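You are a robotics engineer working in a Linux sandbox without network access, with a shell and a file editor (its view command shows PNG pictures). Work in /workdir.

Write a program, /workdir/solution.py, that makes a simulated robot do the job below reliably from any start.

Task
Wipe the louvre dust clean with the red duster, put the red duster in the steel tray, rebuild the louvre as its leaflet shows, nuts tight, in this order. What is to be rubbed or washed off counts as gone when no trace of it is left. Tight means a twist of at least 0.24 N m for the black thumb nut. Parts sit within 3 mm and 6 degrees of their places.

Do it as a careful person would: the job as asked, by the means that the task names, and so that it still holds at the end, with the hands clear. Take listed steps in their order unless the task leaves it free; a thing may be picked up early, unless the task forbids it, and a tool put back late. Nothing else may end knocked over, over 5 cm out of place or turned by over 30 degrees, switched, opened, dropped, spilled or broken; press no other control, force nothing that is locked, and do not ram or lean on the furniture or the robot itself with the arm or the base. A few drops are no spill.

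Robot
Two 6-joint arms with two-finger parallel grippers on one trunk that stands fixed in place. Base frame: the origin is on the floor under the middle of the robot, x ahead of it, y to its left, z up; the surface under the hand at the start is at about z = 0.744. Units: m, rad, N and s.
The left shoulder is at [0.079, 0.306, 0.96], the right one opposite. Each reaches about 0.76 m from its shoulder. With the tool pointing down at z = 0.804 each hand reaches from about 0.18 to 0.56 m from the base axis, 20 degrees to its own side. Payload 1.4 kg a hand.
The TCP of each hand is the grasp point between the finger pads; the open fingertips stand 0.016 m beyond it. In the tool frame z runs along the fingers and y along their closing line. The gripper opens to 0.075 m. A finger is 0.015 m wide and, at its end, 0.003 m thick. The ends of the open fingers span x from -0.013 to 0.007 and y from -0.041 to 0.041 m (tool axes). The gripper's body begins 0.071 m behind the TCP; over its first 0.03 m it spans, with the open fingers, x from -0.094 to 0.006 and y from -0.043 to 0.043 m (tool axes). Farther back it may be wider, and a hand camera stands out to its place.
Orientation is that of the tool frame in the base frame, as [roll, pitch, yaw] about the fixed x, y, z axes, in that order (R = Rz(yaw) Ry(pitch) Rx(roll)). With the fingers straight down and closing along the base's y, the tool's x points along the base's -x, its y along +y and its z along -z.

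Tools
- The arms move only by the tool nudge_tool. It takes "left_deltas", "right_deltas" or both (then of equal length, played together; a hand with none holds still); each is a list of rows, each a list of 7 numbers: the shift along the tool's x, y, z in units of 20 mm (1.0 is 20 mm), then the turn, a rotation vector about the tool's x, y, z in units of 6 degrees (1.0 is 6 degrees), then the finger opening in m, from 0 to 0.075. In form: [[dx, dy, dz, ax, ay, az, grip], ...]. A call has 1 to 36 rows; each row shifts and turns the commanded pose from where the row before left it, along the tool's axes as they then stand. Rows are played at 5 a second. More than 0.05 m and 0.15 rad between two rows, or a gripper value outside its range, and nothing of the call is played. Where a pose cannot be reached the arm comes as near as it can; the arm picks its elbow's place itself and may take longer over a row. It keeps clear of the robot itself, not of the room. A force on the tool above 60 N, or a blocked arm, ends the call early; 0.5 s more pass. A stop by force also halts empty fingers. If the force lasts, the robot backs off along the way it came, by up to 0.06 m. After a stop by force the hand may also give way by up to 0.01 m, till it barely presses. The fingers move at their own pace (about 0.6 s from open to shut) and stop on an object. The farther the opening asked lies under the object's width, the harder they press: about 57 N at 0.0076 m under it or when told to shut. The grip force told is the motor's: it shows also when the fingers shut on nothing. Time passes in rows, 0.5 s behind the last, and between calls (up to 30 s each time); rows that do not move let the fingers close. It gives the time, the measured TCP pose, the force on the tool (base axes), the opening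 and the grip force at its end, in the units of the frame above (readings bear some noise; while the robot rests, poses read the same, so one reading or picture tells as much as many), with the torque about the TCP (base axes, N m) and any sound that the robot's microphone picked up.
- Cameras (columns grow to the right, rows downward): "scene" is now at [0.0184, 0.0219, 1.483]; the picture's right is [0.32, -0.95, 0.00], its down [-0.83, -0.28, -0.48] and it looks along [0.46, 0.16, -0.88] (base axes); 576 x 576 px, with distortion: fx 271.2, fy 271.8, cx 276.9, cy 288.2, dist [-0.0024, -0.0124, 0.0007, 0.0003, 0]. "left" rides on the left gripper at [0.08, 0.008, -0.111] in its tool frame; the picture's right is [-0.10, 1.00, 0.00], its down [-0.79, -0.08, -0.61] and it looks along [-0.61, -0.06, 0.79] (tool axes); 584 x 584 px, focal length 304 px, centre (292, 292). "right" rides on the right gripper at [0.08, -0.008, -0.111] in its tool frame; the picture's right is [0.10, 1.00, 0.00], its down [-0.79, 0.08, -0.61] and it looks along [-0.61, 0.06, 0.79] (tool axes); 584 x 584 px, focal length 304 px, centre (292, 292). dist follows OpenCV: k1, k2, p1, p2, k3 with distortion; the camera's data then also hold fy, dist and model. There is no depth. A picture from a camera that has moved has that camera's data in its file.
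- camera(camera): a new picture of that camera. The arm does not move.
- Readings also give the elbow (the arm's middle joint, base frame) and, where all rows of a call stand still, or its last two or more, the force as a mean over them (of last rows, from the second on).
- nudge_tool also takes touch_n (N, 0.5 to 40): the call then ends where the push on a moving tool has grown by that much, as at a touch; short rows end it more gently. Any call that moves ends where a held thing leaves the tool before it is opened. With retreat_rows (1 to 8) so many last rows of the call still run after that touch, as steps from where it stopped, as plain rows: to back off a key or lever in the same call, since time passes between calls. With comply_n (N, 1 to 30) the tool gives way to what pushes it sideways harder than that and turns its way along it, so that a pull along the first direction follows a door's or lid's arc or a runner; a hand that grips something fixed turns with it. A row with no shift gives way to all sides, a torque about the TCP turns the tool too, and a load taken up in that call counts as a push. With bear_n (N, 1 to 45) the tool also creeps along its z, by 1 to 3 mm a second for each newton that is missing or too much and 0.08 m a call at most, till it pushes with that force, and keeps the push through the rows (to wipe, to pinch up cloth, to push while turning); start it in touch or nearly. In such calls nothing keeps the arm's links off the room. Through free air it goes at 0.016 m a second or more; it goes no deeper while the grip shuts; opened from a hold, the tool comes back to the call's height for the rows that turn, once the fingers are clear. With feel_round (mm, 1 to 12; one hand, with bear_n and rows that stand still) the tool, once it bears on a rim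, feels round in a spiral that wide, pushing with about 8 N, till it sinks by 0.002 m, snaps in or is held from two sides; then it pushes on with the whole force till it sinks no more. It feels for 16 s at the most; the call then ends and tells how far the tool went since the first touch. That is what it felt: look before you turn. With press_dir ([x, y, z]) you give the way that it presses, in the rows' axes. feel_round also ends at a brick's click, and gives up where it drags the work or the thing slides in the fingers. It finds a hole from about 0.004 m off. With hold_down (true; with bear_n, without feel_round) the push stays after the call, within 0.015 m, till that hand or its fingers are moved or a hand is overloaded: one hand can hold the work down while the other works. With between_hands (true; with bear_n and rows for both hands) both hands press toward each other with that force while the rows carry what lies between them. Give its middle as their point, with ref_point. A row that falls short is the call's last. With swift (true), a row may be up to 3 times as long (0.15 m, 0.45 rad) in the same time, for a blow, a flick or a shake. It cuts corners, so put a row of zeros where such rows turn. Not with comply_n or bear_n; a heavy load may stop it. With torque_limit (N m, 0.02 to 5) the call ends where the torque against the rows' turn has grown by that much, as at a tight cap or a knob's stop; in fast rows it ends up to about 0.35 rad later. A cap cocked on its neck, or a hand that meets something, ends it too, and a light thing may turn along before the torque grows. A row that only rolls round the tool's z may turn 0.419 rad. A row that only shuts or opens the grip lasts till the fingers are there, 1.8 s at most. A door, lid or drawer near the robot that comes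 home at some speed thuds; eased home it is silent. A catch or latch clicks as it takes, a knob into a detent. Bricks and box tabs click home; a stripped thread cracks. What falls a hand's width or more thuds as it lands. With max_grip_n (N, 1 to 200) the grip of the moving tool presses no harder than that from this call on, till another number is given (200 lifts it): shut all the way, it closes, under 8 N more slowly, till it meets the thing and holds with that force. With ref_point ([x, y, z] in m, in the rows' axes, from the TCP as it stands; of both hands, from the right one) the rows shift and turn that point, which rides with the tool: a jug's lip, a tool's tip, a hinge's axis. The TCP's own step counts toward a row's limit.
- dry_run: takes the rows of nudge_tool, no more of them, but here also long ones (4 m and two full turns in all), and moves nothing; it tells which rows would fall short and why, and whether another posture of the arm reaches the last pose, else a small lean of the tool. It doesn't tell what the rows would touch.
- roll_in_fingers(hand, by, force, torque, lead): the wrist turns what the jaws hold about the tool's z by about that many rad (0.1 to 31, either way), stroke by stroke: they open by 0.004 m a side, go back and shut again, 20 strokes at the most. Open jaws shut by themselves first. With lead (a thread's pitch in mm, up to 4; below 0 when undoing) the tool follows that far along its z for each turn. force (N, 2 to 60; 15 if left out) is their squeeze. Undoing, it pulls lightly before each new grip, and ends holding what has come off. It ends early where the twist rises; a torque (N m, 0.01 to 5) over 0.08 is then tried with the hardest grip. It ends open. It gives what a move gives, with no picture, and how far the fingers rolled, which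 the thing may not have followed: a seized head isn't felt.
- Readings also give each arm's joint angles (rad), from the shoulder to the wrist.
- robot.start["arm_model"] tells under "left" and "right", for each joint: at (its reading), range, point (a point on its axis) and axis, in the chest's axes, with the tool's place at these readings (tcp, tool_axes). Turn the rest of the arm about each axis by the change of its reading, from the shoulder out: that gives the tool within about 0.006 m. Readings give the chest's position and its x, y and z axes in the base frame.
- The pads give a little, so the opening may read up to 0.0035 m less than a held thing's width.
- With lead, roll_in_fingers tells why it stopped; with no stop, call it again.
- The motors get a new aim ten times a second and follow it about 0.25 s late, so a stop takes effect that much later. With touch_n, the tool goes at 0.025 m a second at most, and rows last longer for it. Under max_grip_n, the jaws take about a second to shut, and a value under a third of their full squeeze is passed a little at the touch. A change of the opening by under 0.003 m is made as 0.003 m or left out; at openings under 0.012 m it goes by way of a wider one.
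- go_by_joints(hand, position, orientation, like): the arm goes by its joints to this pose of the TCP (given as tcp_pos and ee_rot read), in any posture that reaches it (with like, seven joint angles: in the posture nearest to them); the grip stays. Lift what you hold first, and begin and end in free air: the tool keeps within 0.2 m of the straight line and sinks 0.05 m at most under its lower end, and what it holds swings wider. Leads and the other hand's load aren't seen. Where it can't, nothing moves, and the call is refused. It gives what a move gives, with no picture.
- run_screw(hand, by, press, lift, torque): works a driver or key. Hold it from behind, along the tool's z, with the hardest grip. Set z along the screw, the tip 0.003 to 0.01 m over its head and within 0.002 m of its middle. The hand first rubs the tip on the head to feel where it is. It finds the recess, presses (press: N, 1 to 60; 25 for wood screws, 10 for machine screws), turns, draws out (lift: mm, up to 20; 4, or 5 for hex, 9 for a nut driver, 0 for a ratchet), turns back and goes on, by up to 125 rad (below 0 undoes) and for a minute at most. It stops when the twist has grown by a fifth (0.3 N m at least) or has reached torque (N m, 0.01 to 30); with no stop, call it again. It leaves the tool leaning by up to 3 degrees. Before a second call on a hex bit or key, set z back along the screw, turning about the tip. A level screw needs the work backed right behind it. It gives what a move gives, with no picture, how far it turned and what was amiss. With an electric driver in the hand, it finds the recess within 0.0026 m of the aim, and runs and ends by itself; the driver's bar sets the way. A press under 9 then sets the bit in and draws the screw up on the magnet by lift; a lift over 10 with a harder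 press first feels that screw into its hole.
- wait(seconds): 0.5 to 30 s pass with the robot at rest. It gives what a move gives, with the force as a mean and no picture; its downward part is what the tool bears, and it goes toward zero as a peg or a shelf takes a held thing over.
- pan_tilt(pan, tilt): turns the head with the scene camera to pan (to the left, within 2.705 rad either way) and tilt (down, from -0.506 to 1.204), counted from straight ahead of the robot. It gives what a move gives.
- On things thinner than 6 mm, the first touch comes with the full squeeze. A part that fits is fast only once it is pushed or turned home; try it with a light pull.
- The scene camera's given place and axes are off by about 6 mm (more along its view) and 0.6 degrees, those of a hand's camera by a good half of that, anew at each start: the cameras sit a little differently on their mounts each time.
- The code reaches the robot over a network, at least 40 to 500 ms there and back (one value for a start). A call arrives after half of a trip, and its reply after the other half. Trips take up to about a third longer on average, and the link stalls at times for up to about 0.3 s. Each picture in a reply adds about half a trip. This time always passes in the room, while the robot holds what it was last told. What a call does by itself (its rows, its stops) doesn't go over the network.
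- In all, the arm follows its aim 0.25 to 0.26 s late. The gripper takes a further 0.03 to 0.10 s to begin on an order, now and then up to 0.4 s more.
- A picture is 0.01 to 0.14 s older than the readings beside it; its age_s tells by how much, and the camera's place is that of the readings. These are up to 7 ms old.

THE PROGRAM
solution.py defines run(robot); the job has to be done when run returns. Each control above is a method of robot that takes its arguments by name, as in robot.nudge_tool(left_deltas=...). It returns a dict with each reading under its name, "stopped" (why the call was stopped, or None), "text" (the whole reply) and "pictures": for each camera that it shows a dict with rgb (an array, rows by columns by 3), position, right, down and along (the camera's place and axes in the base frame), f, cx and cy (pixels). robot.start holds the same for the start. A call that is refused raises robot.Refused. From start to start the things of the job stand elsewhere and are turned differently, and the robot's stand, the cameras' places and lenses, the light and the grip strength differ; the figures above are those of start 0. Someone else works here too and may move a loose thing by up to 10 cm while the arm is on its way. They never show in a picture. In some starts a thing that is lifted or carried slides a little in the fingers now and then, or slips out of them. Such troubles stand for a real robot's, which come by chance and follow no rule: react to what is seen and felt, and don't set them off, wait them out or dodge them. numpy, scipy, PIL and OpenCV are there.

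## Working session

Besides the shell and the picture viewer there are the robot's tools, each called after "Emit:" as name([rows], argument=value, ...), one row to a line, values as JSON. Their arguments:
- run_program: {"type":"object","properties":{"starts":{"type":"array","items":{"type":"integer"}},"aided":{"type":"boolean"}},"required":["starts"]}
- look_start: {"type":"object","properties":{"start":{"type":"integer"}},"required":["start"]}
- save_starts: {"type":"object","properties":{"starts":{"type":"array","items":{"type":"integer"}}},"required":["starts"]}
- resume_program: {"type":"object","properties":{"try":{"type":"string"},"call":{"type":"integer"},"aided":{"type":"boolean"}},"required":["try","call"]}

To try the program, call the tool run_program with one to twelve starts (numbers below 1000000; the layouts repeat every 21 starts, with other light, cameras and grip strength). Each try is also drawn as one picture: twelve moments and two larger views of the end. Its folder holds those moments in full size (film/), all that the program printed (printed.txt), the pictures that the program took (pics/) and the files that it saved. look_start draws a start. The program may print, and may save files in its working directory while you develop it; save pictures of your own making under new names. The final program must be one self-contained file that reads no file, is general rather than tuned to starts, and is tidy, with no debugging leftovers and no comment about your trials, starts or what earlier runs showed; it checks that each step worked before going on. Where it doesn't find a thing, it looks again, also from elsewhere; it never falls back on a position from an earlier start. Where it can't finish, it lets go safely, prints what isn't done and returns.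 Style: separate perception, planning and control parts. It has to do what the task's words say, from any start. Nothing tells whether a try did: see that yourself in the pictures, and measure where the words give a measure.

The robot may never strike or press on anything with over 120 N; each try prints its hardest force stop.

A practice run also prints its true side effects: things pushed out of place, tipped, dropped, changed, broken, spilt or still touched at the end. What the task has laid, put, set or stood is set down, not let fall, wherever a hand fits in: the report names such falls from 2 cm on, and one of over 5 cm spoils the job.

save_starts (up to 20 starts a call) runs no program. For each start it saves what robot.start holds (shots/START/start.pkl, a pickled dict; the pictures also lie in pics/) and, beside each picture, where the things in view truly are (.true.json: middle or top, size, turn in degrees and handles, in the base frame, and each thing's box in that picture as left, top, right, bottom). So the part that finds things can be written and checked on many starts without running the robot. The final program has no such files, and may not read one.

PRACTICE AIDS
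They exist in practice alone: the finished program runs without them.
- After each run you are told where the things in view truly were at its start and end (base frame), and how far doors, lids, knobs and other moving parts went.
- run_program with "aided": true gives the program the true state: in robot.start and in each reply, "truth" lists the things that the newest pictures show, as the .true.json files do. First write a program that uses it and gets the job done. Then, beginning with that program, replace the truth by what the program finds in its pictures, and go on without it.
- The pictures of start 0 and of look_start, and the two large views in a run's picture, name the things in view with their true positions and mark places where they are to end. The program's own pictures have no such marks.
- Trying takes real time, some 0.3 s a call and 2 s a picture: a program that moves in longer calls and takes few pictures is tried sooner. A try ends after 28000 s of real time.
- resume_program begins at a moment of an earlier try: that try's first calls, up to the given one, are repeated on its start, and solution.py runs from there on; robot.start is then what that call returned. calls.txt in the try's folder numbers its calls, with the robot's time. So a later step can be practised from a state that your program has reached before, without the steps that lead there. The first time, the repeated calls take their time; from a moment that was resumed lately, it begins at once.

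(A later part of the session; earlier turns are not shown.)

View /workdir/v/a.png

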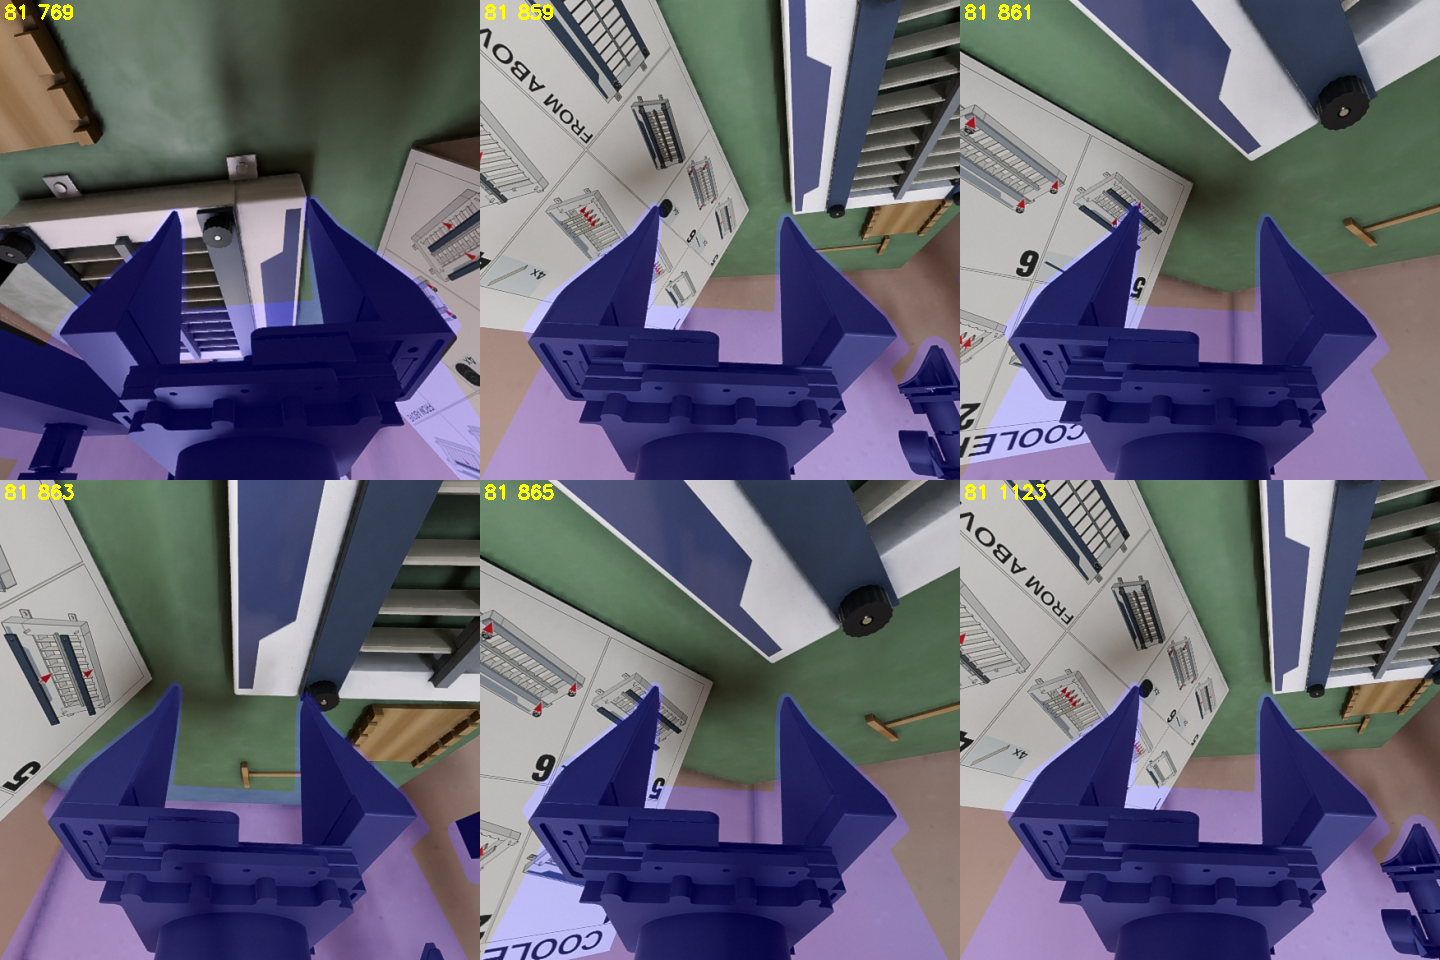

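View /workdir/runs/047_start181/film.png

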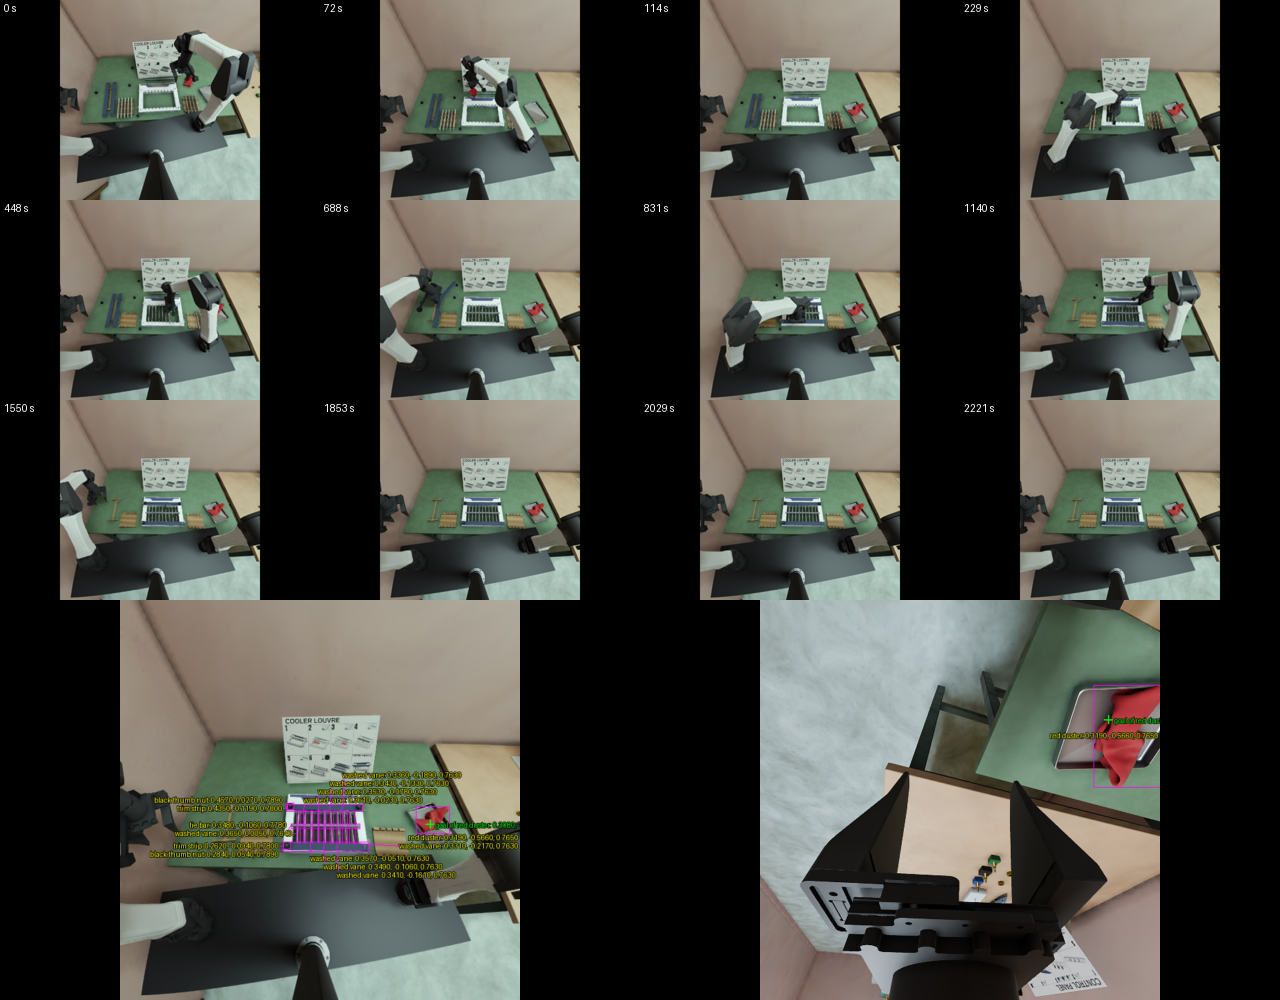

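```bash
cd /workdir && python -c "
import cv2,numpy as np
a=cv2.imread('runs/047_start181/film/11_2221s.png');print(a.shape)
b=cv2.imread('runs/047_start181/pics/833_scene.png')
g=lambda x:cv2.resize((255*(x/255.)**0.55).astype('uint8')[150:500,0:450],None,fx=2,fy=2,interpolation=cv2.INTER_CUBIC)
cv2.imwrite('v/a.png',np.hstack([g(cv2.resize(a,(576,576))),g(b)]))"; grep -E '^\[(74[3-9]|75[0-9]|760)\]' runs/047_start181/log.txt | cut -c1-250
```

```text
(400, 640, 3)
[743] pic left [238.7 277.9  33.1] yaw 0.2 tilt 39.3 roll -0.6 frame (0, 0) rest [-0.02 -0.03 -0.08  0.39 -0.15  0.26]
[743] stock nut(274,274) [1, 1, 0, 0, 0, 1]
[743] grasp left 0.63 [266.9 274.4 -18.3] yaw 0.0 tilt 40.0 roll 0.0 -> [112.8 221.9 -17.9] yaw -15.0 tilt 40.0 roll 0.0
[746]  press [0.2 1.  1.1] 3.4
[747] fingers 0.0221 33.6
[752] pic left [110.8 223.7   5. ] yaw -14.7 tilt 39.3 roll -0.2 frame (45, 89) rest [-0.02 -0.03 -0.08  0.39 -0.15  0.26]
[752] held True fit 27/34/44 [ 0.  -0.3  0.   0.5 -0.1  0.9] ['true', ([90.0, 149.3, 12.0], 0)] mine [117.9 221.7  -7.  -14.7]
[754]  press [-1.4  1.2  1.3] 2.2
[760] pic right [103.  195.5  47.4] yaw 60.1 tilt 30.7 roll -0.4 frame (49, 70) rest [-0.18  0.18 -0.07  1.11  0.23  0.72]
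[760] stock  [1, 1, 0, 0, 0, 0]
```

View /workdir/v/a.png

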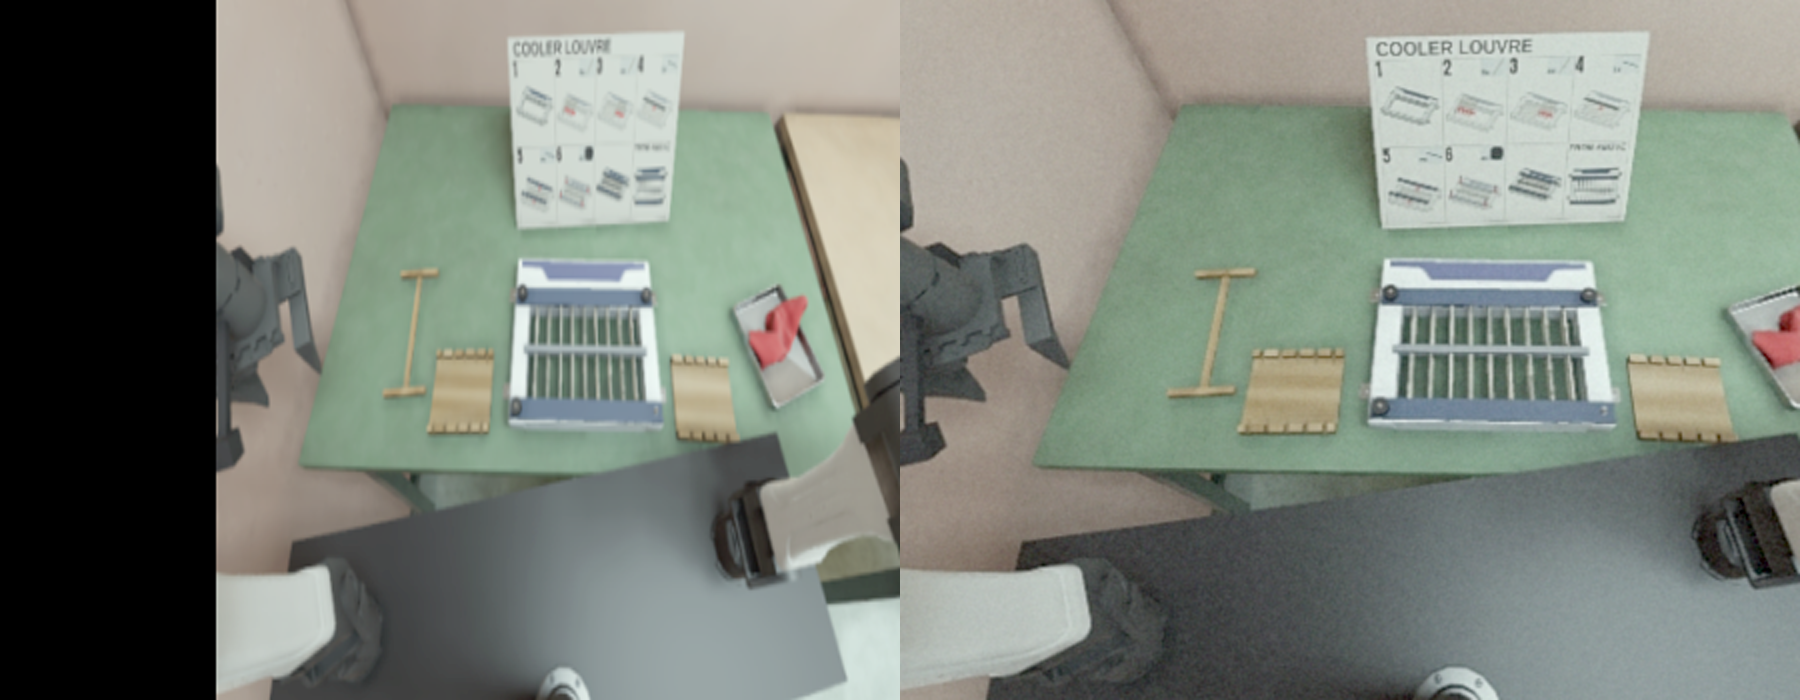

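```bash
cd /workdir && python -c "
import cv2,numpy as np
g=lambda n:cv2.resize((255*(cv2.imread('runs/047_start181/pics/%s.png'%n)/255.)**0.5).astype('uint8'),None,fx=1.1,fy=1.1,interpolation=cv2.INTER_CUBIC)
cv2.imwrite('v/a.png',np.hstack([g('805_left'),g('814_left'),g('827_left')]))"; cat src/70_arm.py
```

```text
# ======================================================================================================
# Control: moving one arm
# ======================================================================================================


class Trouble(Exception):
    """A step did not go as it should."""


class Arm:
    """Plays joint paths as rows of nudge_tool and keeps track of the commanded pose.

    The joints stick a few millimetres short of their aim. Rocking them ever less about the aim
    brings them to rest on it.
    """

    ROW_SHIFT, ROW_TURN, ROWS = 0.045, 0.14, 36
    LAG = np.array([5, 13, 8, 7, 8, 8]) * 0.001
    STIFFNESS = np.array([250, 250, 250, 60, 30, 30])
    ROCKING = np.array([0.6, 0, 0, 0, 1, 1])
    SETTLING = np.r_[np.linspace(0.022, 0.004, 8) * (-1) ** np.arange(8), 0]

    def __init__(self, robot, name, side):
        self.robot, self.name, self.kinematics = robot, name, Kinematics(side)
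        self.calibration, self.whites, self.parked = None, [], False
        self.lag, self.trim = self.LAG, np.zeros(6)
        self.take(robot.start)
        self.aim, self.grip = self.reading, Hand.OPEN
        self.told_mount = inv(self.reading) @ Picture(robot.start["pictures"][name]).told

    def take(self, reply):
        def value(key):
            return reply[f"{self.name}_{key}"]

        self.reading = pose(value("tcp_pos"), Rotation.from_euler("xyz", value("ee_rot")).as_matrix())
        self.q = self.kinematics.inverse(self.reading)
        self.opening, self.squeeze = value("gripper_width"), value("gripper_force")
        self.force, self.moment = np.array(value("wrist_force")), np.array(value("moment"))
        self.angles, self.stopped = value("joint angles"), reply["stopped"]

    @property
    def tool(self):
        return self.calibration.tool(self.q)

    @property
    def aimed_joints(self):
        return self.kinematics.inverse(self.aim)

    def links(self):
        joints = apply(self.calibration.base(self.calibration.values), self.kinematics.chain(self.q)[0])
        return [(joints[i], joints[i + 1]) for i in (1, 2, 3)]

    def blocks(self):
        """The links and the hand, with some room round them."""
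        hand = Box(self.tool @ pose([0.005, 0, 0.03]), (0.24, 0.15, 0.26))
        return [Box.round_line(a, b, 0.05) for a, b in self.links()] + [hand]

    def silhouette(self):
        """Convex sets of points that cover the arm in a picture."""
        ball = np.array([way for way in itertools.product((-1, 0, 1), repeat=3) if any(way)])
        ball = 0.058 * ball / norm(ball)[:, None]
        hand = Hand.blocks_in_view(self.opening) + [Hand.MOTOR.corners(), np.vstack([Hand.CAMERA.corners(), Hand.MOTOR.corners()[:4]])]
        return [np.vstack([a + ball, b + ball]) for a, b in self.links()] + [apply(self.tool, points) for points in hand]

    def rows_to(self, joints, grips, longest):
        aims, rows, last = self.kinematics.forward(joints), [], self.aim
        for aim, grip in zip(aims, grips):
            step = untwist(inv(last) @ aim)
            pieces = int(max(norm(step[3:]) / self.ROW_SHIFT, norm(step[:3]) / self.ROW_TURN) / longest) + 1
            for piece in blend(last, aim, np.arange(1, pieces + 1) / pieces):
                step = untwist(inv(last) @ piece)
                rows.append(([*step[3:] / 0.02, *step[:3] / (6 * DEG), grip], piece))
                last = piece
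        return rows

    def anchor(self):
        """Rows count from the commanded pose, which no reading tells and which the robot may shift. This sets it anew."""
        orientation = Rotation.from_matrix(self.aim[:3, :3]).as_euler("xyz")
        try:
            self.take(self.robot.go_by_joints(hand=self.name, position=place_of(self.aim).tolist(),
                                              orientation=orientation.tolist(), like=list(self.angles)))
        except self.robot.Refused:
            if norm(place_of(self.reading) - place_of(self.aim)) > 0.012:
                self.aim = self.reading

    def play(self, joints, grip=None, may_stop=False, **options):
        """Runs through joint angles, one row each. Tells whether all rows ran."""
        grips = np.broadcast_to(self.grip if grip is None else grip, len(joints)).clip(0, Hand.OPEN)
        rows = self.rows_to(np.asarray(joints), grips, 3 if options.get("swift") else 1)
        self.parked = False
        for first in range(0, len(rows), self.ROWS):
            deltas, aims = zip(*rows[first:first + self.ROWS])
            try:
                self.take(self.robot.nudge_tool(**{f"{self.name}_deltas": np.round(deltas, 6).tolist()}, **options))
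            except self.robot.Refused as refusal:
                raise Trouble(f"a move was refused: {refusal}") from None
            self.aim, self.grip = self.reading if self.stopped else aims[-1], deltas[-1][6]
            if self.stopped and may_stop:
                return False
            if self.stopped:
                raise Trouble(f"the {self.name} arm stopped: {self.stopped}")
        return True

    def paced(self, path, speed=1.0):
        """A dense joint path thinned out to rows that start and end gently."""
        steps = untwist(inv(self.kinematics.forward(path[:-1])) @ self.kinematics.forward(path[1:]))
        effort = np.r_[0, np.cumsum(np.maximum(norm(steps[:, 3:]) / self.ROW_SHIFT, norm(steps[:, :3]) / self.ROW_TURN) + 1e-9)]
        count = int(1.25 * effort[-1] / speed) + 2
        shares = 0.6 * np.arange(1, count + 1) / count + 0.4 * eased(count)
        return np.stack([np.interp(shares * effort[-1], effort, column) for column in path.T], 1)

    def led(self, tools):
        """Rows through true poses, each joint's aim leading by as much as that joint lags."""
        joints = self.calibration.joints(tools)
        leads = [np.zeros(6)]
        for step in np.diff(np.vstack([self.q, joints]), axis=0):
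            leads.append(np.clip(leads[-1] + step / 0.008, -1, 1))
        return joints + self.trim + self.lag * leads[1:] * np.abs(leads[1:])

    def line(self, tool, step=0.005):
        way = untwist(inv(self.tool) @ tool)
        count = int(max(norm(way[3:]) / step, norm(way[:3]) / (6 * step))) + 1
        return self.led(blend(self.tool, tool, np.arange(1, count + 1) / count))

    def glide(self, tool, grip=None, step=0.005):
        """Moves straight to a true pose through free air, and learns from where the joints come to rest."""
        way = self.calibration.joints(tool) - self.q
        self.play(self.line(tool, step), grip)
        short = (self.calibration.joints(tool) - self.q) * np.sign(way)
        self.lag = np.clip(self.lag + 0.25 * np.clip(short, -0.006, 0.006) * (np.abs(way) > 0.025), 0.5 * self.LAG, 1.8 * self.LAG)

    def press(self, tool, step=0.005):
        """Moves straight toward a pose that something may keep it from reaching."""
        self.play(self.line(tool, step))

    def miss(self, tool):
        """From a true pose to the tool's own: turn and shift, in the room's axes."""
        return np.r_[rotvec(self.tool[:3, :3] @ tool[:3, :3].T), place_of(self.tool) - place_of(tool)]

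    def settle(self, tool, tolerance=0.0007, tries=4):
        """Rocks the joints that move the tool sideways, ever less, until they rest where this pose wants them."""
        joints = self.calibration.joints(tool)
        for _ in range(tries):
            aside = untwist(inv(tool) @ self.calibration.tool(np.where(self.ROCKING, self.q, joints)))
            if norm(aside[3:]) + 0.06 * norm(aside[:3]) < tolerance:
                break
            middle = np.where(self.ROCKING, joints, self.aimed_joints)
            self.play(middle + np.outer(self.SETTLING, self.ROCKING))

    def poise(self, tool, point, tolerance, tries=4):
        """Comes down to a pose until a point that rides with the tool is plumb above where it should be.

        What the load makes the joints sag is trimmed out of the aims that follow.
        """
        for attempt in range(tries):
            self.glide(raised(tool, 0.018), step=0.008)
            self.settle(raised(tool, 0.018), tolerance, 2)
            self.glide(tool)
            self.trim += 0.7 * np.clip(self.calibration.joints(tool) - self.q, -0.012, 0.012) * (self.ROCKING == 0)
            if norm((apply(self.tool, [point]) - apply(tool, [point]))[0] * [1, 1, 0.2]) < tolerance * (1 + attempt / 4):
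                break

    def strain(self, point, forces):
        """How far the joints' aims must lead for a point of the tool to push with these forces."""
        in_base = forces @ self.calibration.base(self.calibration.values)[:3, :3]
        return in_base @ self.kinematics.levers(self.q, point) / self.STIFFNESS

    def comb(self, tool, point, reach, force=3.5):
        """Bears down on a point of the tool and rubs it to and fro while creeping outward, so that no hole is missed."""
        count = 3 * int(2 * reach / 0.00075)
        track = np.c_[np.linspace(-reach, reach, count), (reach + 0.006) * np.cos(np.arange(count) * np.pi / 3)]
        tools = shifted(tool, track @ rot_about(2, heading_to(self.calibration, apply(tool, [point])[0]))[:, :2].T)
        self.play(self.led(raised(np.array([self.tool, tool, tools[0], tools[0]]), [0.005, 0.008, 0.008, 0.002])))
        joints = self.calibration.joints(tools)
        creep = np.sign(joints[-6:].sum(0) - joints[:6].sum(0)) * (self.ROCKING == 0)
        self.play(joints + self.trim + self.lag * creep + self.strain(point, -force * UP))

    def drag(self, tool, way):
        """Sets the shut fingertips down, draws them along and lifts them off."""
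        self.glide(raised(tool, 0.02), 0.0, step=0.008)
        self.settle(raised(tool, 0.02), 0.002)
        self.press(tool)
        self.press(shifted(tool, way), step=0.008)
        self.glide(within_reach(self.calibration, shifted(tool, 0.9 * way + HOVER * UP)), step=0.008)

    def set_fingers(self, opening, force=200):
        self.play([self.aimed_joints], opening, max_grip_n=force)

    def let_go(self, opening, may_stop=False):
        """Stops pressing, then opens the fingers."""
        self.play([self.q, self.q], [self.grip, opening], may_stop)
```

View /workdir/v/a.png

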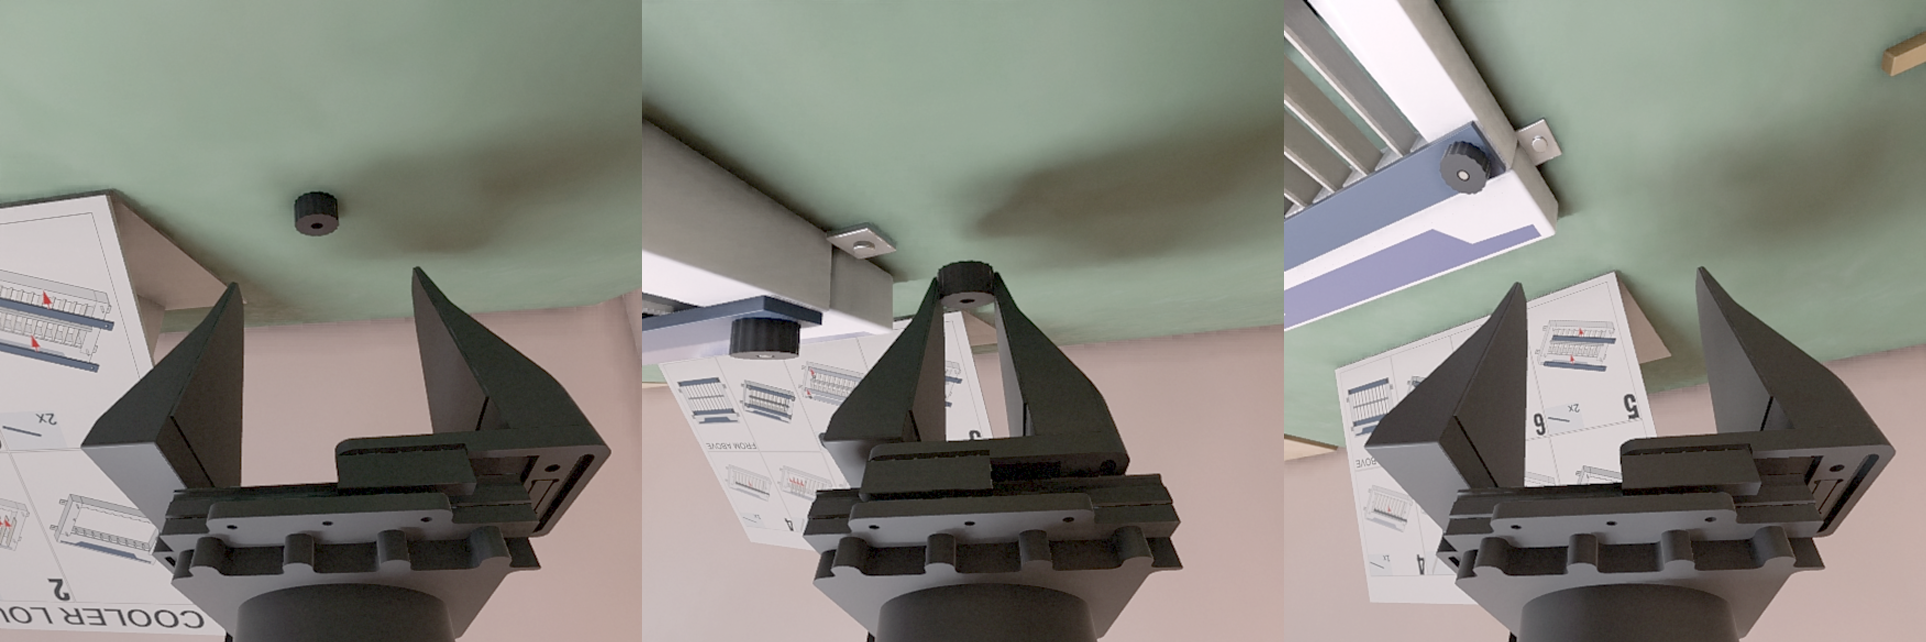

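```bash
cd /workdir && cat dev/log.py | head -80; python - <<'E'
import pickle
d=pickle.load(open('runs/047_start181/data.pkl','rb'))
print(d.keys())
for k in d:
    print(k,len(d[k]), list(d[k][0].keys()) if len(d[k]) and isinstance(d[k][0],dict) else '')
E
```

```text
import pickle as _pk,time as _time,os as _os,traceback as _tb
np.set_printoptions(precision=2,suppress=True,linewidth=200)
SC=np.array([57.3]*3+[1000]*3)
_LOG=open('log.txt','w');_N=[0];_PICS=[];_T0=_time.time();_CELL=[None]
def LOG(*a): print(f'[{_N[0]}]',*a,file=_LOG,flush=True)
def P6(T): return np.r_[place_of(T)*1000,yaw_of(T)/DEG].round(1)
def TL(T):
    R=T[:3,:3];yaw=np.arctan2(-R[0,1],R[1,1]);return f'{(place_of(T)*1000).round(1)} yaw {yaw/DEG:.1f} tilt {np.arcsin(np.clip(-R[2,0],-1,1))/DEG:.1f} roll {np.arcsin(R[2,1])/DEG:.1f}'
class Spy:
    def __init__(s,robot): s.r=robot;s.start=robot.start;s.Refused=robot.Refused;s.truth={};s.t=0;s.last=robot.start;s.note(robot.start)
    def note(s,r):
        s.t=r.get('t',s.t)
        for t in r.get('truth',[]): s.truth[(t['name'],tuple(np.round(t.get('centre') or t['top'],2)))]=t
    def watch(s,r):
        c=_CELL[0];old=s.__dict__.setdefault('seen',[])
        for t in r.get('truth',[]):
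            if not c or t['name'] in('red duster','louvre dust'): continue
            p=apply(c.base,[t.get('centre') or t['top']])[0];same=[o for o in old if o[0]==t['name'] and norm(o[1]-p)<0.013]
            o=min(same,key=lambda o:norm(o[1]-p)) if same else None
            if o is None: old.append([t['name'],p])
            elif norm(o[1]-p)>0.002:
                if p[2]<-0.008 and o[1][2]<-0.008 and not(abs(p[0])<.03 and abs(p[1])<.14 and 'vane' in t['name']): LOG('  MOVED',t['name'].split()[-1],(o[1]*1000).round()[:2],'by',((p-o[1])*1000).round(),t.get('tilt'))
                o[1]=p
    def __getattr__(s,n):
        f=getattr(s.r,n)
        def g(**k):
            try: r=f(**k)
            except Exception as e: LOG('REFUSED',n,e);raise
            _N[0]+=1;s.note(r);s.watch(r);s.last=r
            if r.get('stopped'): LOG('STOPPED',n,r['stopped'],{a:b for a,b in k.items() if 'deltas' not in a})
            for line in r['text'].split('\n'):
                key=line.split(':')[0]
                if not(key in r and key not in('sound',) or line.startswith(('t:','truth')) or not line.strip()) and n!='camera': LOG('TEXT',line[:300])
            return r
        return g
def wrap_method(cls,name,after):
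    f=getattr(cls,name)
    def g(self,*a,**k):
        r=f(self,*a,**k);after(self,r,*a,**k);return r
    setattr(cls,name,g)
def _keep(cell,p,*a,**k):
    name=a[0].name if a and isinstance(a[0],Arm) else 'scene';arm=a[0] if name!='scene' else None
    _PICS.append(dict(n=_N[0],cam=name,camera=p.camera,blind=np.packbits(p.blind>0),shape=p.blind.shape,white=np.median((arm.whites if arm else cell.scene_whites) or [np.ones(3)],0),tool=arm.tool if arm else None,opening=arm.opening if arm else None,things=[(t.part.name,t.place,t.fitted) for t in cell.room.things],fits=[]));p.rec=_PICS[-1];_CELL[0]=cell
    if arm: LOG('pic',name,TL(arm.tool),'frame',getattr(p,'frame',None),'rest',arm.calibration.rest*SC)
wrap_method(Workplace,'picture',_keep);wrap_method(Workplace,'scene_picture',_keep)
def _fit(f,r,picture,shape,*a,**k):
    if shape is FRAME: picture.frame=(f.matched,f.seen)
    elif hasattr(picture,'rec') and hasattr(shape,'name'): picture.rec['fits'].append((shape.name,f.place,f.matched,f.seen))
wrap_method(Fit,'__init__',_fit)
def dump(robot,**extra):
    c=_CELL[0];_pk.dump(dict(pics=_PICS,truth=list(robot.truth.values()),base=c and c.base,table=c and c.room.table,leaflet=c and [(b.middle,b.half) for b in c.room.leaflet],**extra),open('data.pkl','wb'))
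class _Pk(_pk.Pickler):
    def persistent_id(s,o):
        if isinstance(o,Spy): return 'ROBOT'
        if isinstance(o,Grip): return 'GRIPS[%s]'%s.persistent_id(o.part)
        if isinstance(o,(type,Part,Shape)):
            for k,v in globals().items():
                if v is o and (not isinstance(o,type) or o.__module__==Box.__module__): return k
def checkpoint(obj,robot,name=''):
    with open(f'state{_N[0]}.pkl','wb') as f: _Pk(f,2).dump((obj,robot.truth))
    LOG('=== CHECKPOINT',name,'t',robot.t,'real',round(_time.time()-_T0))
def restore(robot):
    if 'RESUME' not in globals(): return None
    class U(_pk.Unpickler):
        def persistent_load(s,k): return robot if k=='ROBOT' else eval(k)
    obj,robot.truth=U(open(f'/workdir/runs/{RESUME[0]}/state{RESUME[1]}.pkl','rb')).load();_N[0]=RESUME[1];return obj
def TRUE(c,name,near):
    r=c.robot
    if not hasattr(c,'Fi'):
        d=[t for t in r.truth.values() if t['name']=='louvre dust']
        if not d: return ''
        c.Fi=pose([-0.0015,0.001,0])@inv(flat_pose(*d[0]['centre'],-yaw_of(c.base))@pose([-0.135,0,0]))
    ts=sorted([(apply(c.Fi,[t['centre']])[0],t) for t in r.last.get('truth',[]) if name in t['name'] and 'centre' in t],key=lambda x:norm(x[0]-near))[:1]
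    return ['true']+[((p*1000).round(1).tolist(),t.get('tilt')) for p,t in ts]
print=lambda *a,_p=print,**k:_p(*a,**k) if k else LOG("PRINT",str(a[0])[:90])
exec(open('/workdir/dev/compat.py').read())
dict_keys(['pics', 'truth', 'base', 'table', 'leaflet', 'kd'])
pics 288 ['n', 'cam', 'camera', 'blind', 'shape', 'white', 'tool', 'opening', 'things', 'fits']
truth 175 ['name', 'centre', 'corners', 'top_z', 'own_corners', 'lies_open']
base 4 
table 4 
leaflet 1 
kd 73 
```

```bash
cd /workdir && cat > solution.py <<'E'
def run(robot):
    s=robot.start
    print({k:s[k] for k in s if k.startswith('left_')})
    r=robot.camera(camera='left');print([t for t in r.get('truth',[]) if 'nut' in t['name']])
    r=robot.camera(camera='scene')
E
```

```text
(no output)
```

Emit:
resume_program(try="047_start181", call=756, aided=true)

```text
start 181: the program ran to its end; ended at 1432 s after 2 calls; force stops 0; side effects: louvre nut3 is still touched; picture: runs/048_start181/film.png
truly, at the start (base frame, m): red duster middle [0.49, -0.432, 0.762], its own corners [[0.479, -0.394, 0.741], [0.42, -0.403, 0.746], [0.492, -0.489, 0.746], [0.521, -0.402, 0.748]], 22% lying open; louvre dust middle [0.479, -0.126, 0.777], turned -99.0 degrees; steel tray top [0.308, -0.564, 0.745], turned -80.0 degrees; washed vane middle [0.343, 0.228, 0.761], turned -96.0 degrees; washed vane middle [0.34, 0.202, 0.761], turned -96.0 degrees; washed vane middle [0.337, 0.176, 0.761], turned -96.0 degrees; washed vane middle [0.334, 0.151, 0.761], turned -96.0 degrees; washed vane middle [0.331, 0.125, 0.761], turned -96.0 degrees; washed vane middle [0.26, -0.325, 0.761], turned -101.0 degrees; washed vane middle [0.255, -0.35, 0.761], turned -101.0 degrees; washed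 vane middle [0.251, -0.376, 0.761], turned -101.0 degrees; washed vane middle [0.246, -0.401, 0.761], turned -101.0 degrees; tie bar middle [0.561, -0.162, 0.749], turned -99.0 degrees; trim strip middle [0.456, 0.33, 0.756], turned -5.0 degrees; trim strip middle [0.451, 0.27, 0.756], turned -5.0 degrees; black thumb nut middle [0.537, 0.423, 0.747], turned -156.0 degrees
truly, at the end (base frame, m): red duster middle [0.319, -0.566, 0.765], its own corners [[0.323, -0.544, 0.746], [0.298, -0.498, 0.745], [0.317, -0.619, 0.75], [0.35, -0.559, 0.747]], 20% lying open; steel tray top [0.308, -0.564, 0.745], turned -80.0 degrees; washed vane middle [0.365, 0.005, 0.764], turned -99.0 degrees; washed vane middle [0.361, -0.023, 0.763], turned -99.0 degrees; washed vane middle [0.357, -0.051, 0.763], turned -99.0 degrees; washed vane middle [0.353, -0.078, 0.763], turned -99.0 degrees; washed vane middle [0.349, -0.106, 0.763], turned -99.0 degrees; washed vane middle [0.343, -0.133, 0.763], turned -99.0 degrees; washed vane middle [0.341, -0.161, 0.763], turned -99.0 degrees; washed vane middle [0.336, -0.189, 0.763], turned -99.0 degrees; washed vane middle [0.331, -0.217, 0.763], turned -99.0 degrees; tie bar middle [0.348, -0.106, 0.778], turned -98.0 degrees; trim strip middle [0.435, -0.119, 0.78], turned -98.0 degrees; trim strip middle [0.262, -0.094, 0.78], turned -99.0 degrees; black thumb nut middle [0.457, 0.027, 0.789], turned 164.0 degrees; black thumb nut middle [0.284, 0.054, 0.789], turned 147.0 degrees
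{'left_tcp_pos': [0.4934, 0.1039, 0.7894], 'left_ee_rot': [-3.099, 0.632, 2.749], 'left_wrist_force': [1.5, -0.8, -1.5], 'left_moment': [-0.05, 0.01, -0.03], 'left_gripper_width': 0.0323, 'left_gripper_force': 0.0, 'left_joint angles': [0.414, 0.637, 0.0, 1.878, -0.005, 1.541, 0.017], 'left_elbow': [0.2221, 0.2289, 1.172]}
[{'name': 'black thumb nut', 'centre': [0.457, 0.027, 0.789], 'size': [0.024, 0.024, 0.013], 'yaw': 164.0, 'tilt': 0, 'foot_top_z': [0.783, 0.796]}]
```

```bash
cd /workdir; ls runs/048_start181/pics | tail -5; python -c "
import cv2,numpy as np,glob
fs=sorted(glob.glob('runs/048_start181/pics/*.png'))[-2:]
g=lambda n:cv2.resize((255*(cv2.imread(n)/255.)**0.6).astype('uint8'),(800,800),interpolation=cv2.INTER_CUBIC)
cv2.imwrite('v/a.png',np.hstack([g(f) for f in fs]))"
```

```text
820_left.json
820_left.png
821_scene.json
821_scene.png
```

View /workdir/v/a.png

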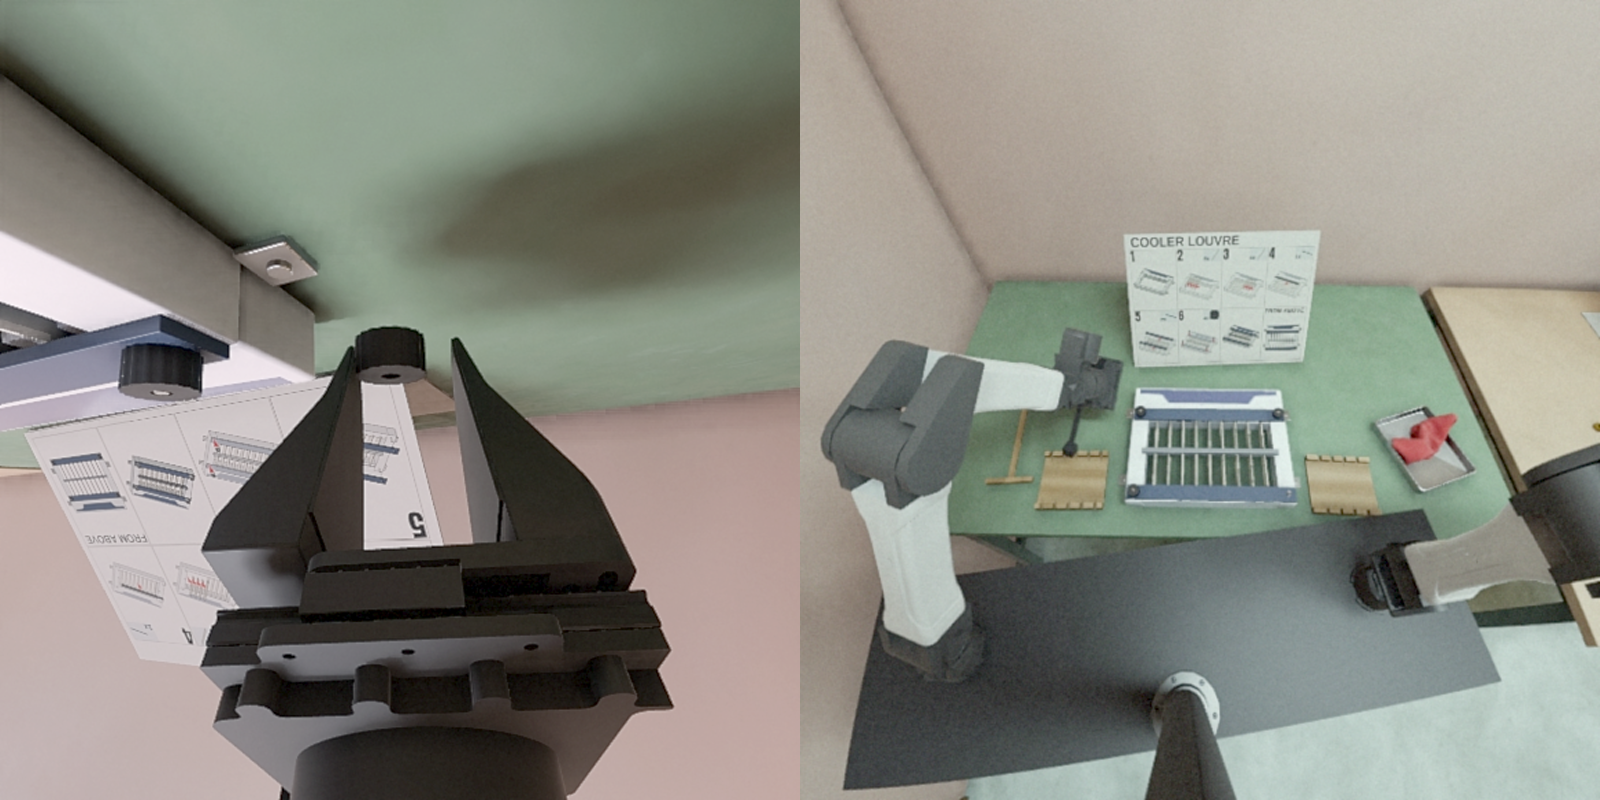

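```bash
cd /workdir && for r in 031 033 039 043 047; do ./sm $r | grep -oE '^[0-9]+_start[0-9]+|<[0-9]+ ![^>]*nut[^>]*>' | tr '\n' ' ' | sed -E 's/[0-9]+_start[0-9]+ ([0-9]+_start[0-9]+ )*([0-9]+_start)/\2/g' | cut -c1-1500; echo; done; cat src/65_grasps.py | sed -n 1,75p
```

```text
031_start100 <473 !nut is not where it was see> <575 !nut nogo> <664 !nut nogo> 031_start34 <707 !nut nogo> 031_start47 <651 !nut nogo> 031_start49 <715 !nut is not where it was see> <792 !nut has not come down tight> <821 !nut has not come down tight> <847 !nut has not come down tight> <874 !nut has not come down tight> <900 !nut has not come down tight> <926 !nut has not come down tight> 031_start59 <414 !fingers did not get nut> 031_start76 <946 !nut nogo> 031_start97 

033_start115 <816 !fingers did not get nut> <980 !no nut is to be found> <986 !nohand nut> <1075 !no nut is to be found> <1081 !nohand nut> <1170 !no nut is to be found> <1186 !nohand nut> <1206 !nohand nut> 033_start116 <457 !fingers did not get nut> <611 !nut nogo> 033_start119 <608 !nut nogo> 033_start120 <503 !nut nogo> 033_start124 <507 !nut nogo> 033_start127 <601 !nut nogo> 033_start131 <800 !nut nogo> 033_start133 

039_start112 <372 !nut is not where it was see> <485 !nut is not where it was see> <617 !nut is not where it was see> 039_start115 <658 !nut nogo> 039_start117 <742 !nut nogo> 039_start118 <590 !nut is not where it was see> 039_start134 <503 !nut nogo> 039_start137 <70 !nohand nut> <526 !nut nogo> 039_start138 <555 !nut nogo> <892 !nut unseen> <927 !nut nogo> <942 !nut nogo> <988 !nut unseen> <1002 !nohand nut> 039_start139 <613 !nut nogo> 039_start140 <439 !fingers did not get nut> 

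043_start144 <596 !fingers did not get nut> 043_start153 

047_start154 <564 !nut is not where it was see> 047_start157 <69 !fingers did not get nut> 047_start158 <59 !fingers did not get nut> 047_start160 <791 !nut unseen> 047_start172 <632 !nut is not where it was see> 047_start181 <762 !nut is not where it was see> <853 !no nut is to be found> <859 !nohand nut> <949 !no nut is to be found> <1033 !no nut is to be found> <1117 !no nut is to be found> <1123 !nohand nut> 047_start193 



# ======================================================================================================
# Planning: how to hold a part
# ======================================================================================================


class Grip:
    """How one kind of part may be held: how far from its middle, with how much room, how hard, at what roll and depth.

    The hand may roll aside to reach farther: a little for a part that goes straight to its seat, more for one that
    is only put down elsewhere. A tall part then squares up between the pads, a wide one stays as it lies.
    """

    PAD = np.array([-0.5, 0, 11]) * MM
    TILTS = np.arange(-20, 41, 5) * DEG

    def __init__(self, part, offsets, room, force, ways, rough_ways=(), turns=2):
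        self.part, self.force, self.depth = part, force, ways[0][1] * MM
        self.ways, self.rough_ways = (sorted({(side * roll * DEG, depth * MM) for roll, depth in pairs for side in (-1, 1)})
                                      for pairs in (ways, [*ways, *rough_ways]))
        self.opening, self.squares_up = part.size[1] + room * MM, part.size[2] > part.size[1]
        self.turns = pose(rotation=rot_about(2, np.arange(turns) * 2 * np.pi / turns))
        self.tips = np.vstack(Hand.fingers(Hand.FINGER_BLOCKS[0], part.size[1]))
        self.offsets, self.tilts = grid(np.array(offsets) * MM, self.TILTS)
        self.costs = 2 * (self.tilts - 8 * DEG) ** 2 + 4 * np.maximum(-self.tilts, 0) + np.abs(self.offsets - self.offsets[0]) / 0.04

    def between_pads(self, place, opening):
        """The part's pose in tool axes once the pads have shut on it. The opening tells how far it has squared up."""
        width, height = self.part.size[1:]
        along, roll = place[:3, 0] * [1, 0, 1] / np.hypot(place[0, 0], place[2, 0]), place[1, 2]
        if self.squares_up:
            roll = np.sign(roll) * np.clip((opening - width) / (0.8 * height), 0, abs(roll))
        up = np.sign(place[1, 1]) * np.cross(along, (0, 1, 0)) * np.sqrt(1 - roll ** 2) + (0, roll, 0)
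        return pose([place[0, 3], roll * height / 2, place[2, 3]], np.c_[along, np.cross(up, along), up])

    def holds(self, roll=0.0, depth=None):
        """The tool's poses in the part's axes."""
        axes = tool_axes(0.0, self.tilts, roll)
        position = np.outer(self.offsets, [-1, 0, 0]) - axes @ self.PAD
        position[:, 2] = -(depth or self.depth) - (axes @ self.tips.T)[:, 2].min(1)
        return pose(position, axes)


GRIPS = {grip.part: grip for grip in (
    Grip(VANE, offsets=(28, 15, 0, -15, -30), room=18, force=200, ways=[(0, 21)]),
    Grip(BAR, offsets=(70, 98, 42, 122), room=15, force=200, ways=[(0, 13), (9, 13), (18, 14)], rough_ways=[(27, 14), (36, 14)]),
    Grip(STRIP, offsets=(72, 44, 14, 126, 140), room=14, force=200, ways=[(0, 9), (5, 11)], rough_ways=[(0, 5), (11, 13), (17, 16)]),
    Grip(NUT, offsets=(0,), room=12, force=35, ways=[(0, 11)], turns=24))}
HOVER = 0.06
AWKWARD = 20


def hand_costs(room, calibration, tools, opening, without, hover=HOVER):
    """How awkward it is to come down to each tool pose; infinite where it cannot be done."""
    flat, without = tools.reshape(-1, 4, 4), [*without, *room.idle_arm]
    joints = calibration.rough_joints(np.stack([flat, raised(flat, hover)]))
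    slack = calibration.kinematics.slack(joints).min(0)
    reached = (slack > 0.03) & (norm(place_of(flat)[:, :2] - place_of(calibration.root)[:2]) > 0.16)
    costs = np.where(reached, 1.5 * soft(-slack, -0.25, 0) ** 2 + 0.2 * joints[0, :, 5] ** 2, np.inf)
    if reached.any():
        gaps = np.min([room.clearance(raised(flat[reached], height), opening, without, table=False)
                       for height in (0, 0.015, hover)], 0)
        costs[reached] += np.where(gaps > 0.0005, 3 * soft(-gaps, -0.007, 0) ** 2, np.inf)
    return costs.reshape(tools.shape[:-2])


class Grasp:
    """The best way for one arm to take a thing so that it can be set down at one of the goals.

    It is awkward to fit a nut with a stretched arm, or one that may have lain aslant.
    """

    def __init__(self, room, arm, thing, goals, rough=False):
        self.arm, self.thing, self.grip, self.cost = arm, thing, GRIPS[thing.part], np.inf
```

```bash
cd /workdir && for x in 031_start100:473 031_start49:715 039_start112:372 039_start112:485 039_start118:590 047_start154:564 047_start172:632 047_start160:791 039_start138:892; do r=${x%:*}; n=${x#*:}; echo "== $x"; ./lg $r $((n-24)) $((n+10)) | grep -vE 'stock \[|^$' | cut -c1-150 | tail -7; done; grep -c 'grasp.*-> \[[^]]* -[12][0-9]\.[0-9 ]\] ' runs/04[37]_*/log.txt | tr '\n' ' ' | sed 's/runs.//g;s/.log.txt//g'
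```

```text
== 031_start100:473
462 driven True left 160 0 tilt -0.0 roll 0.0 10 4 4 4 5 4 8 9 5 4 5 5 3 27 -3 T74
468  seen [0.1 0.6]
468 sits True ['true' ([244.7 185 -30.0] 0)]
468 == fitting and tightening nut 2 t 862.2 real 933
473 TROUBLE the thumb nut is not where it was seen
== 031_start49:715
710  seen [0.2 0.2]
710 sits True ['true' ([87.7 -147.4 12.0] 0)]
710 == fitting and tightening nut 3 t 1531.5 real 1663
715 TROUBLE the thumb nut is not where it was seen
721 HUNT thumb nut [-153.6 -522 -20.8 -0] False ['true' ([87.7 -147.4 12.0] 0)]
725 stock nut(196151) nut(17587) nut(156163) [1 1 0 0 0 3]
725 grasp left 0.29 [195.4 151.2 -16.3] yaw -15.0 tilt -0.0 roll 0.0 -> [-87.8 148.9 26] yaw -60.0 tilt -0.0 roll 0.0
== 039_start112:372
370 sits True ['true' ([-0.1 0.6 0.0] 0)]
370 == bringing the nuts within reach t 577.0 real 916
372 TROUBLE the thumb nut is not where it was seen
374 stock nut(158219) nut(147321) nut(192151) [1 1 2 0 0 3]
376 stock nut(148320) [1 1 2 0 0 3]
378 stock nut(159219) nut(195151) nut(149322) nut(520-615) [1 1 2 0 0 4]
381 TROUBLE the thumb nut is not where it was seen
== 039_start112:485
461 sits True ['true' ([-86.7 -0.6 2.0] 0)]
461 == fitting and tightening nut 1 t 748.8 real 1060
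467 HUNT thumb nut [458.2 215.3 -22.5 -0] False ['true' ([157.4 220.4 -30.0] 0)]
474 HUNT thumb nut [520.3 -614.5 -21.2 -0] False ['true' ([157.4 220.4 -30.0] 0)]
480 HUNT thumb nut [287.6 -598.2 -21 0] False ['true' ([157.4 220.4 -30.0] 0)]
485 TROUBLE the thumb nut is not where it was seen |[-0.6 0.7 -1.6] -1.2
492 HUNT thumb nut [-157.5 -527.4 -21.3 -0] False ['true' ([157.4 220.4 -30.0] 0)]
== 039_start118:590
584  seen [-0.1 0.2]
584 sits True ['true' ([88.6 148.9 12.0] 0)]
584 == fitting and tightening nut 2 t 1049.7 real 1528
590 TROUBLE the thumb nut is not where it was seen
596 HUNT thumb nut [142.6 -242 -23.2 -0] False ['true' ([88.6 148.9 12.0] 0)]
599 stock nut(-123176) [1 1 0 0 0 3]
599 grasp right 1.36 [-123.1 175.5 -16.7] yaw 90.0 tilt -0.0 roll 0.0 -> [87 -148.6 26] yaw 15.0 tilt -0.0 roll 0.0
== 047_start154:564
558  seen [0 0.2]
558 sits True ['true' ([88.2 148.4 12.0] 0)]
558 == fitting and tightening nut 2 t 1090.3 real 1469
564 TROUBLE the thumb nut is not where it was seen
570 HUNT thumb nut [-160.2 -527.4 -21.3 -0] False ['true' ([88.2 148.4 12.0] 0)]
574 stock nut(199276) nut(195149) [1 1 0 0 0 3]
574 grasp left 0.01 [196.1 276.2 -17.7] yaw 0.0 tilt 10.0 roll 0.0 -> [197.9 1.2 -16.5] yaw -30.0 tilt 10.0 roll 0.0
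== 047_start172:632
626  seen [0.8 0]
626 sits True ['true' ([87.5 148.8 12.0] 0)]
626 == fitting and tightening nut 2 t 1125.0 real 1612
632 TROUBLE the thumb nut is not where it was seen
638 HUNT thumb nut [76.5 -241.7 -23.1 0] False ['true' ([87.5 148.8 12.0] 0)]
642 stock nut(135227) nut(188176) [1 1 0 0 0 3]
642 grasp left 0.45 [128.5 228.9 -18.6] yaw -15.0 tilt 35.0 roll 0.0 -> [73.5 221.7 -17.5] yaw -15.0 tilt 35.0 roll 0.0
== 047_start160:791
779  MOVED nut [-128 171] by [1 1 -2] 0
785  seen False
791 HUNT thumb nut [-87.5 148.5 19 0] (array([-121.6 165.4 -22.9 -0]) array([-0. 0. 1])) ['true' ([-120.7 167.5 -30.0] 0)]
791  seen False
791 sits False ['true' ([-120.7 167.5 -30.0] 0)]
791 TROUBLE the thumb nut is not seen down in its seat
797  seen False
== 039_start138:892
875 in True nut [0.7 -2.5 11.3] |[-1.6 -2 8.1] 7.4 |[-2.5 -4.1 8.1] 4.7
886  seen False
892 HUNT thumb nut [-87.5 -148.5 19 0] (array([-94.5 -153.1 19.6 -0]) array([0. -0. 1])) ['true' ([86.4 -146.5 11.0] 0)]
892  seen False
892 sits False ['true' ([86.4 -146.5 11.0] 0)]
892 TROUBLE the thumb nut is not seen down in its seat
898  seen False
043_start138:4 043_start141:2 043_start142:2 043_start143:2 043_start144:3 043_start145:2 043_start147:1 043_start148:2 043_start149:0 043_start150:3 043_start151:3 043_start153:2 047_start152:2 047_start154:3 047_start155:3 047_start156:1 047_start157:4 047_start158:2 047_start159:4 047_start160:1 047_start161:2 047_start172:3 047_start181:1 047_start193:1 
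```

```bash
cd /workdir && cat > solution.py <<'E'
import numpy as np
from scipy.spatial.transform import Rotation
def run(robot):
    s=robot.start
    R=Rotation.from_euler('xyz',s['left_ee_rot']).as_matrix();up=R.T@[0,0,1]
    def mv(mm,g,n=4,rot=(0,0,0),**k):
        r=robot.nudge_tool(left_deltas=[[*(up*mm/20/n),*rot,g]]*n,**k);print(mm,g,r['left_tcp_pos'],r['left_gripper_width'],r['stopped'],r.get('sound'));return r
    mv(-22,0.033)
    mv(0,0,1,max_grip_n=8)
    for i in range(2):
        mv(-20,0)
        mv(0,0.033,1)
        mv(20,0.033)
        mv(0,0,1,max_grip_n=8)
    robot.camera(camera='left')
E
```

```text
(no output)
```

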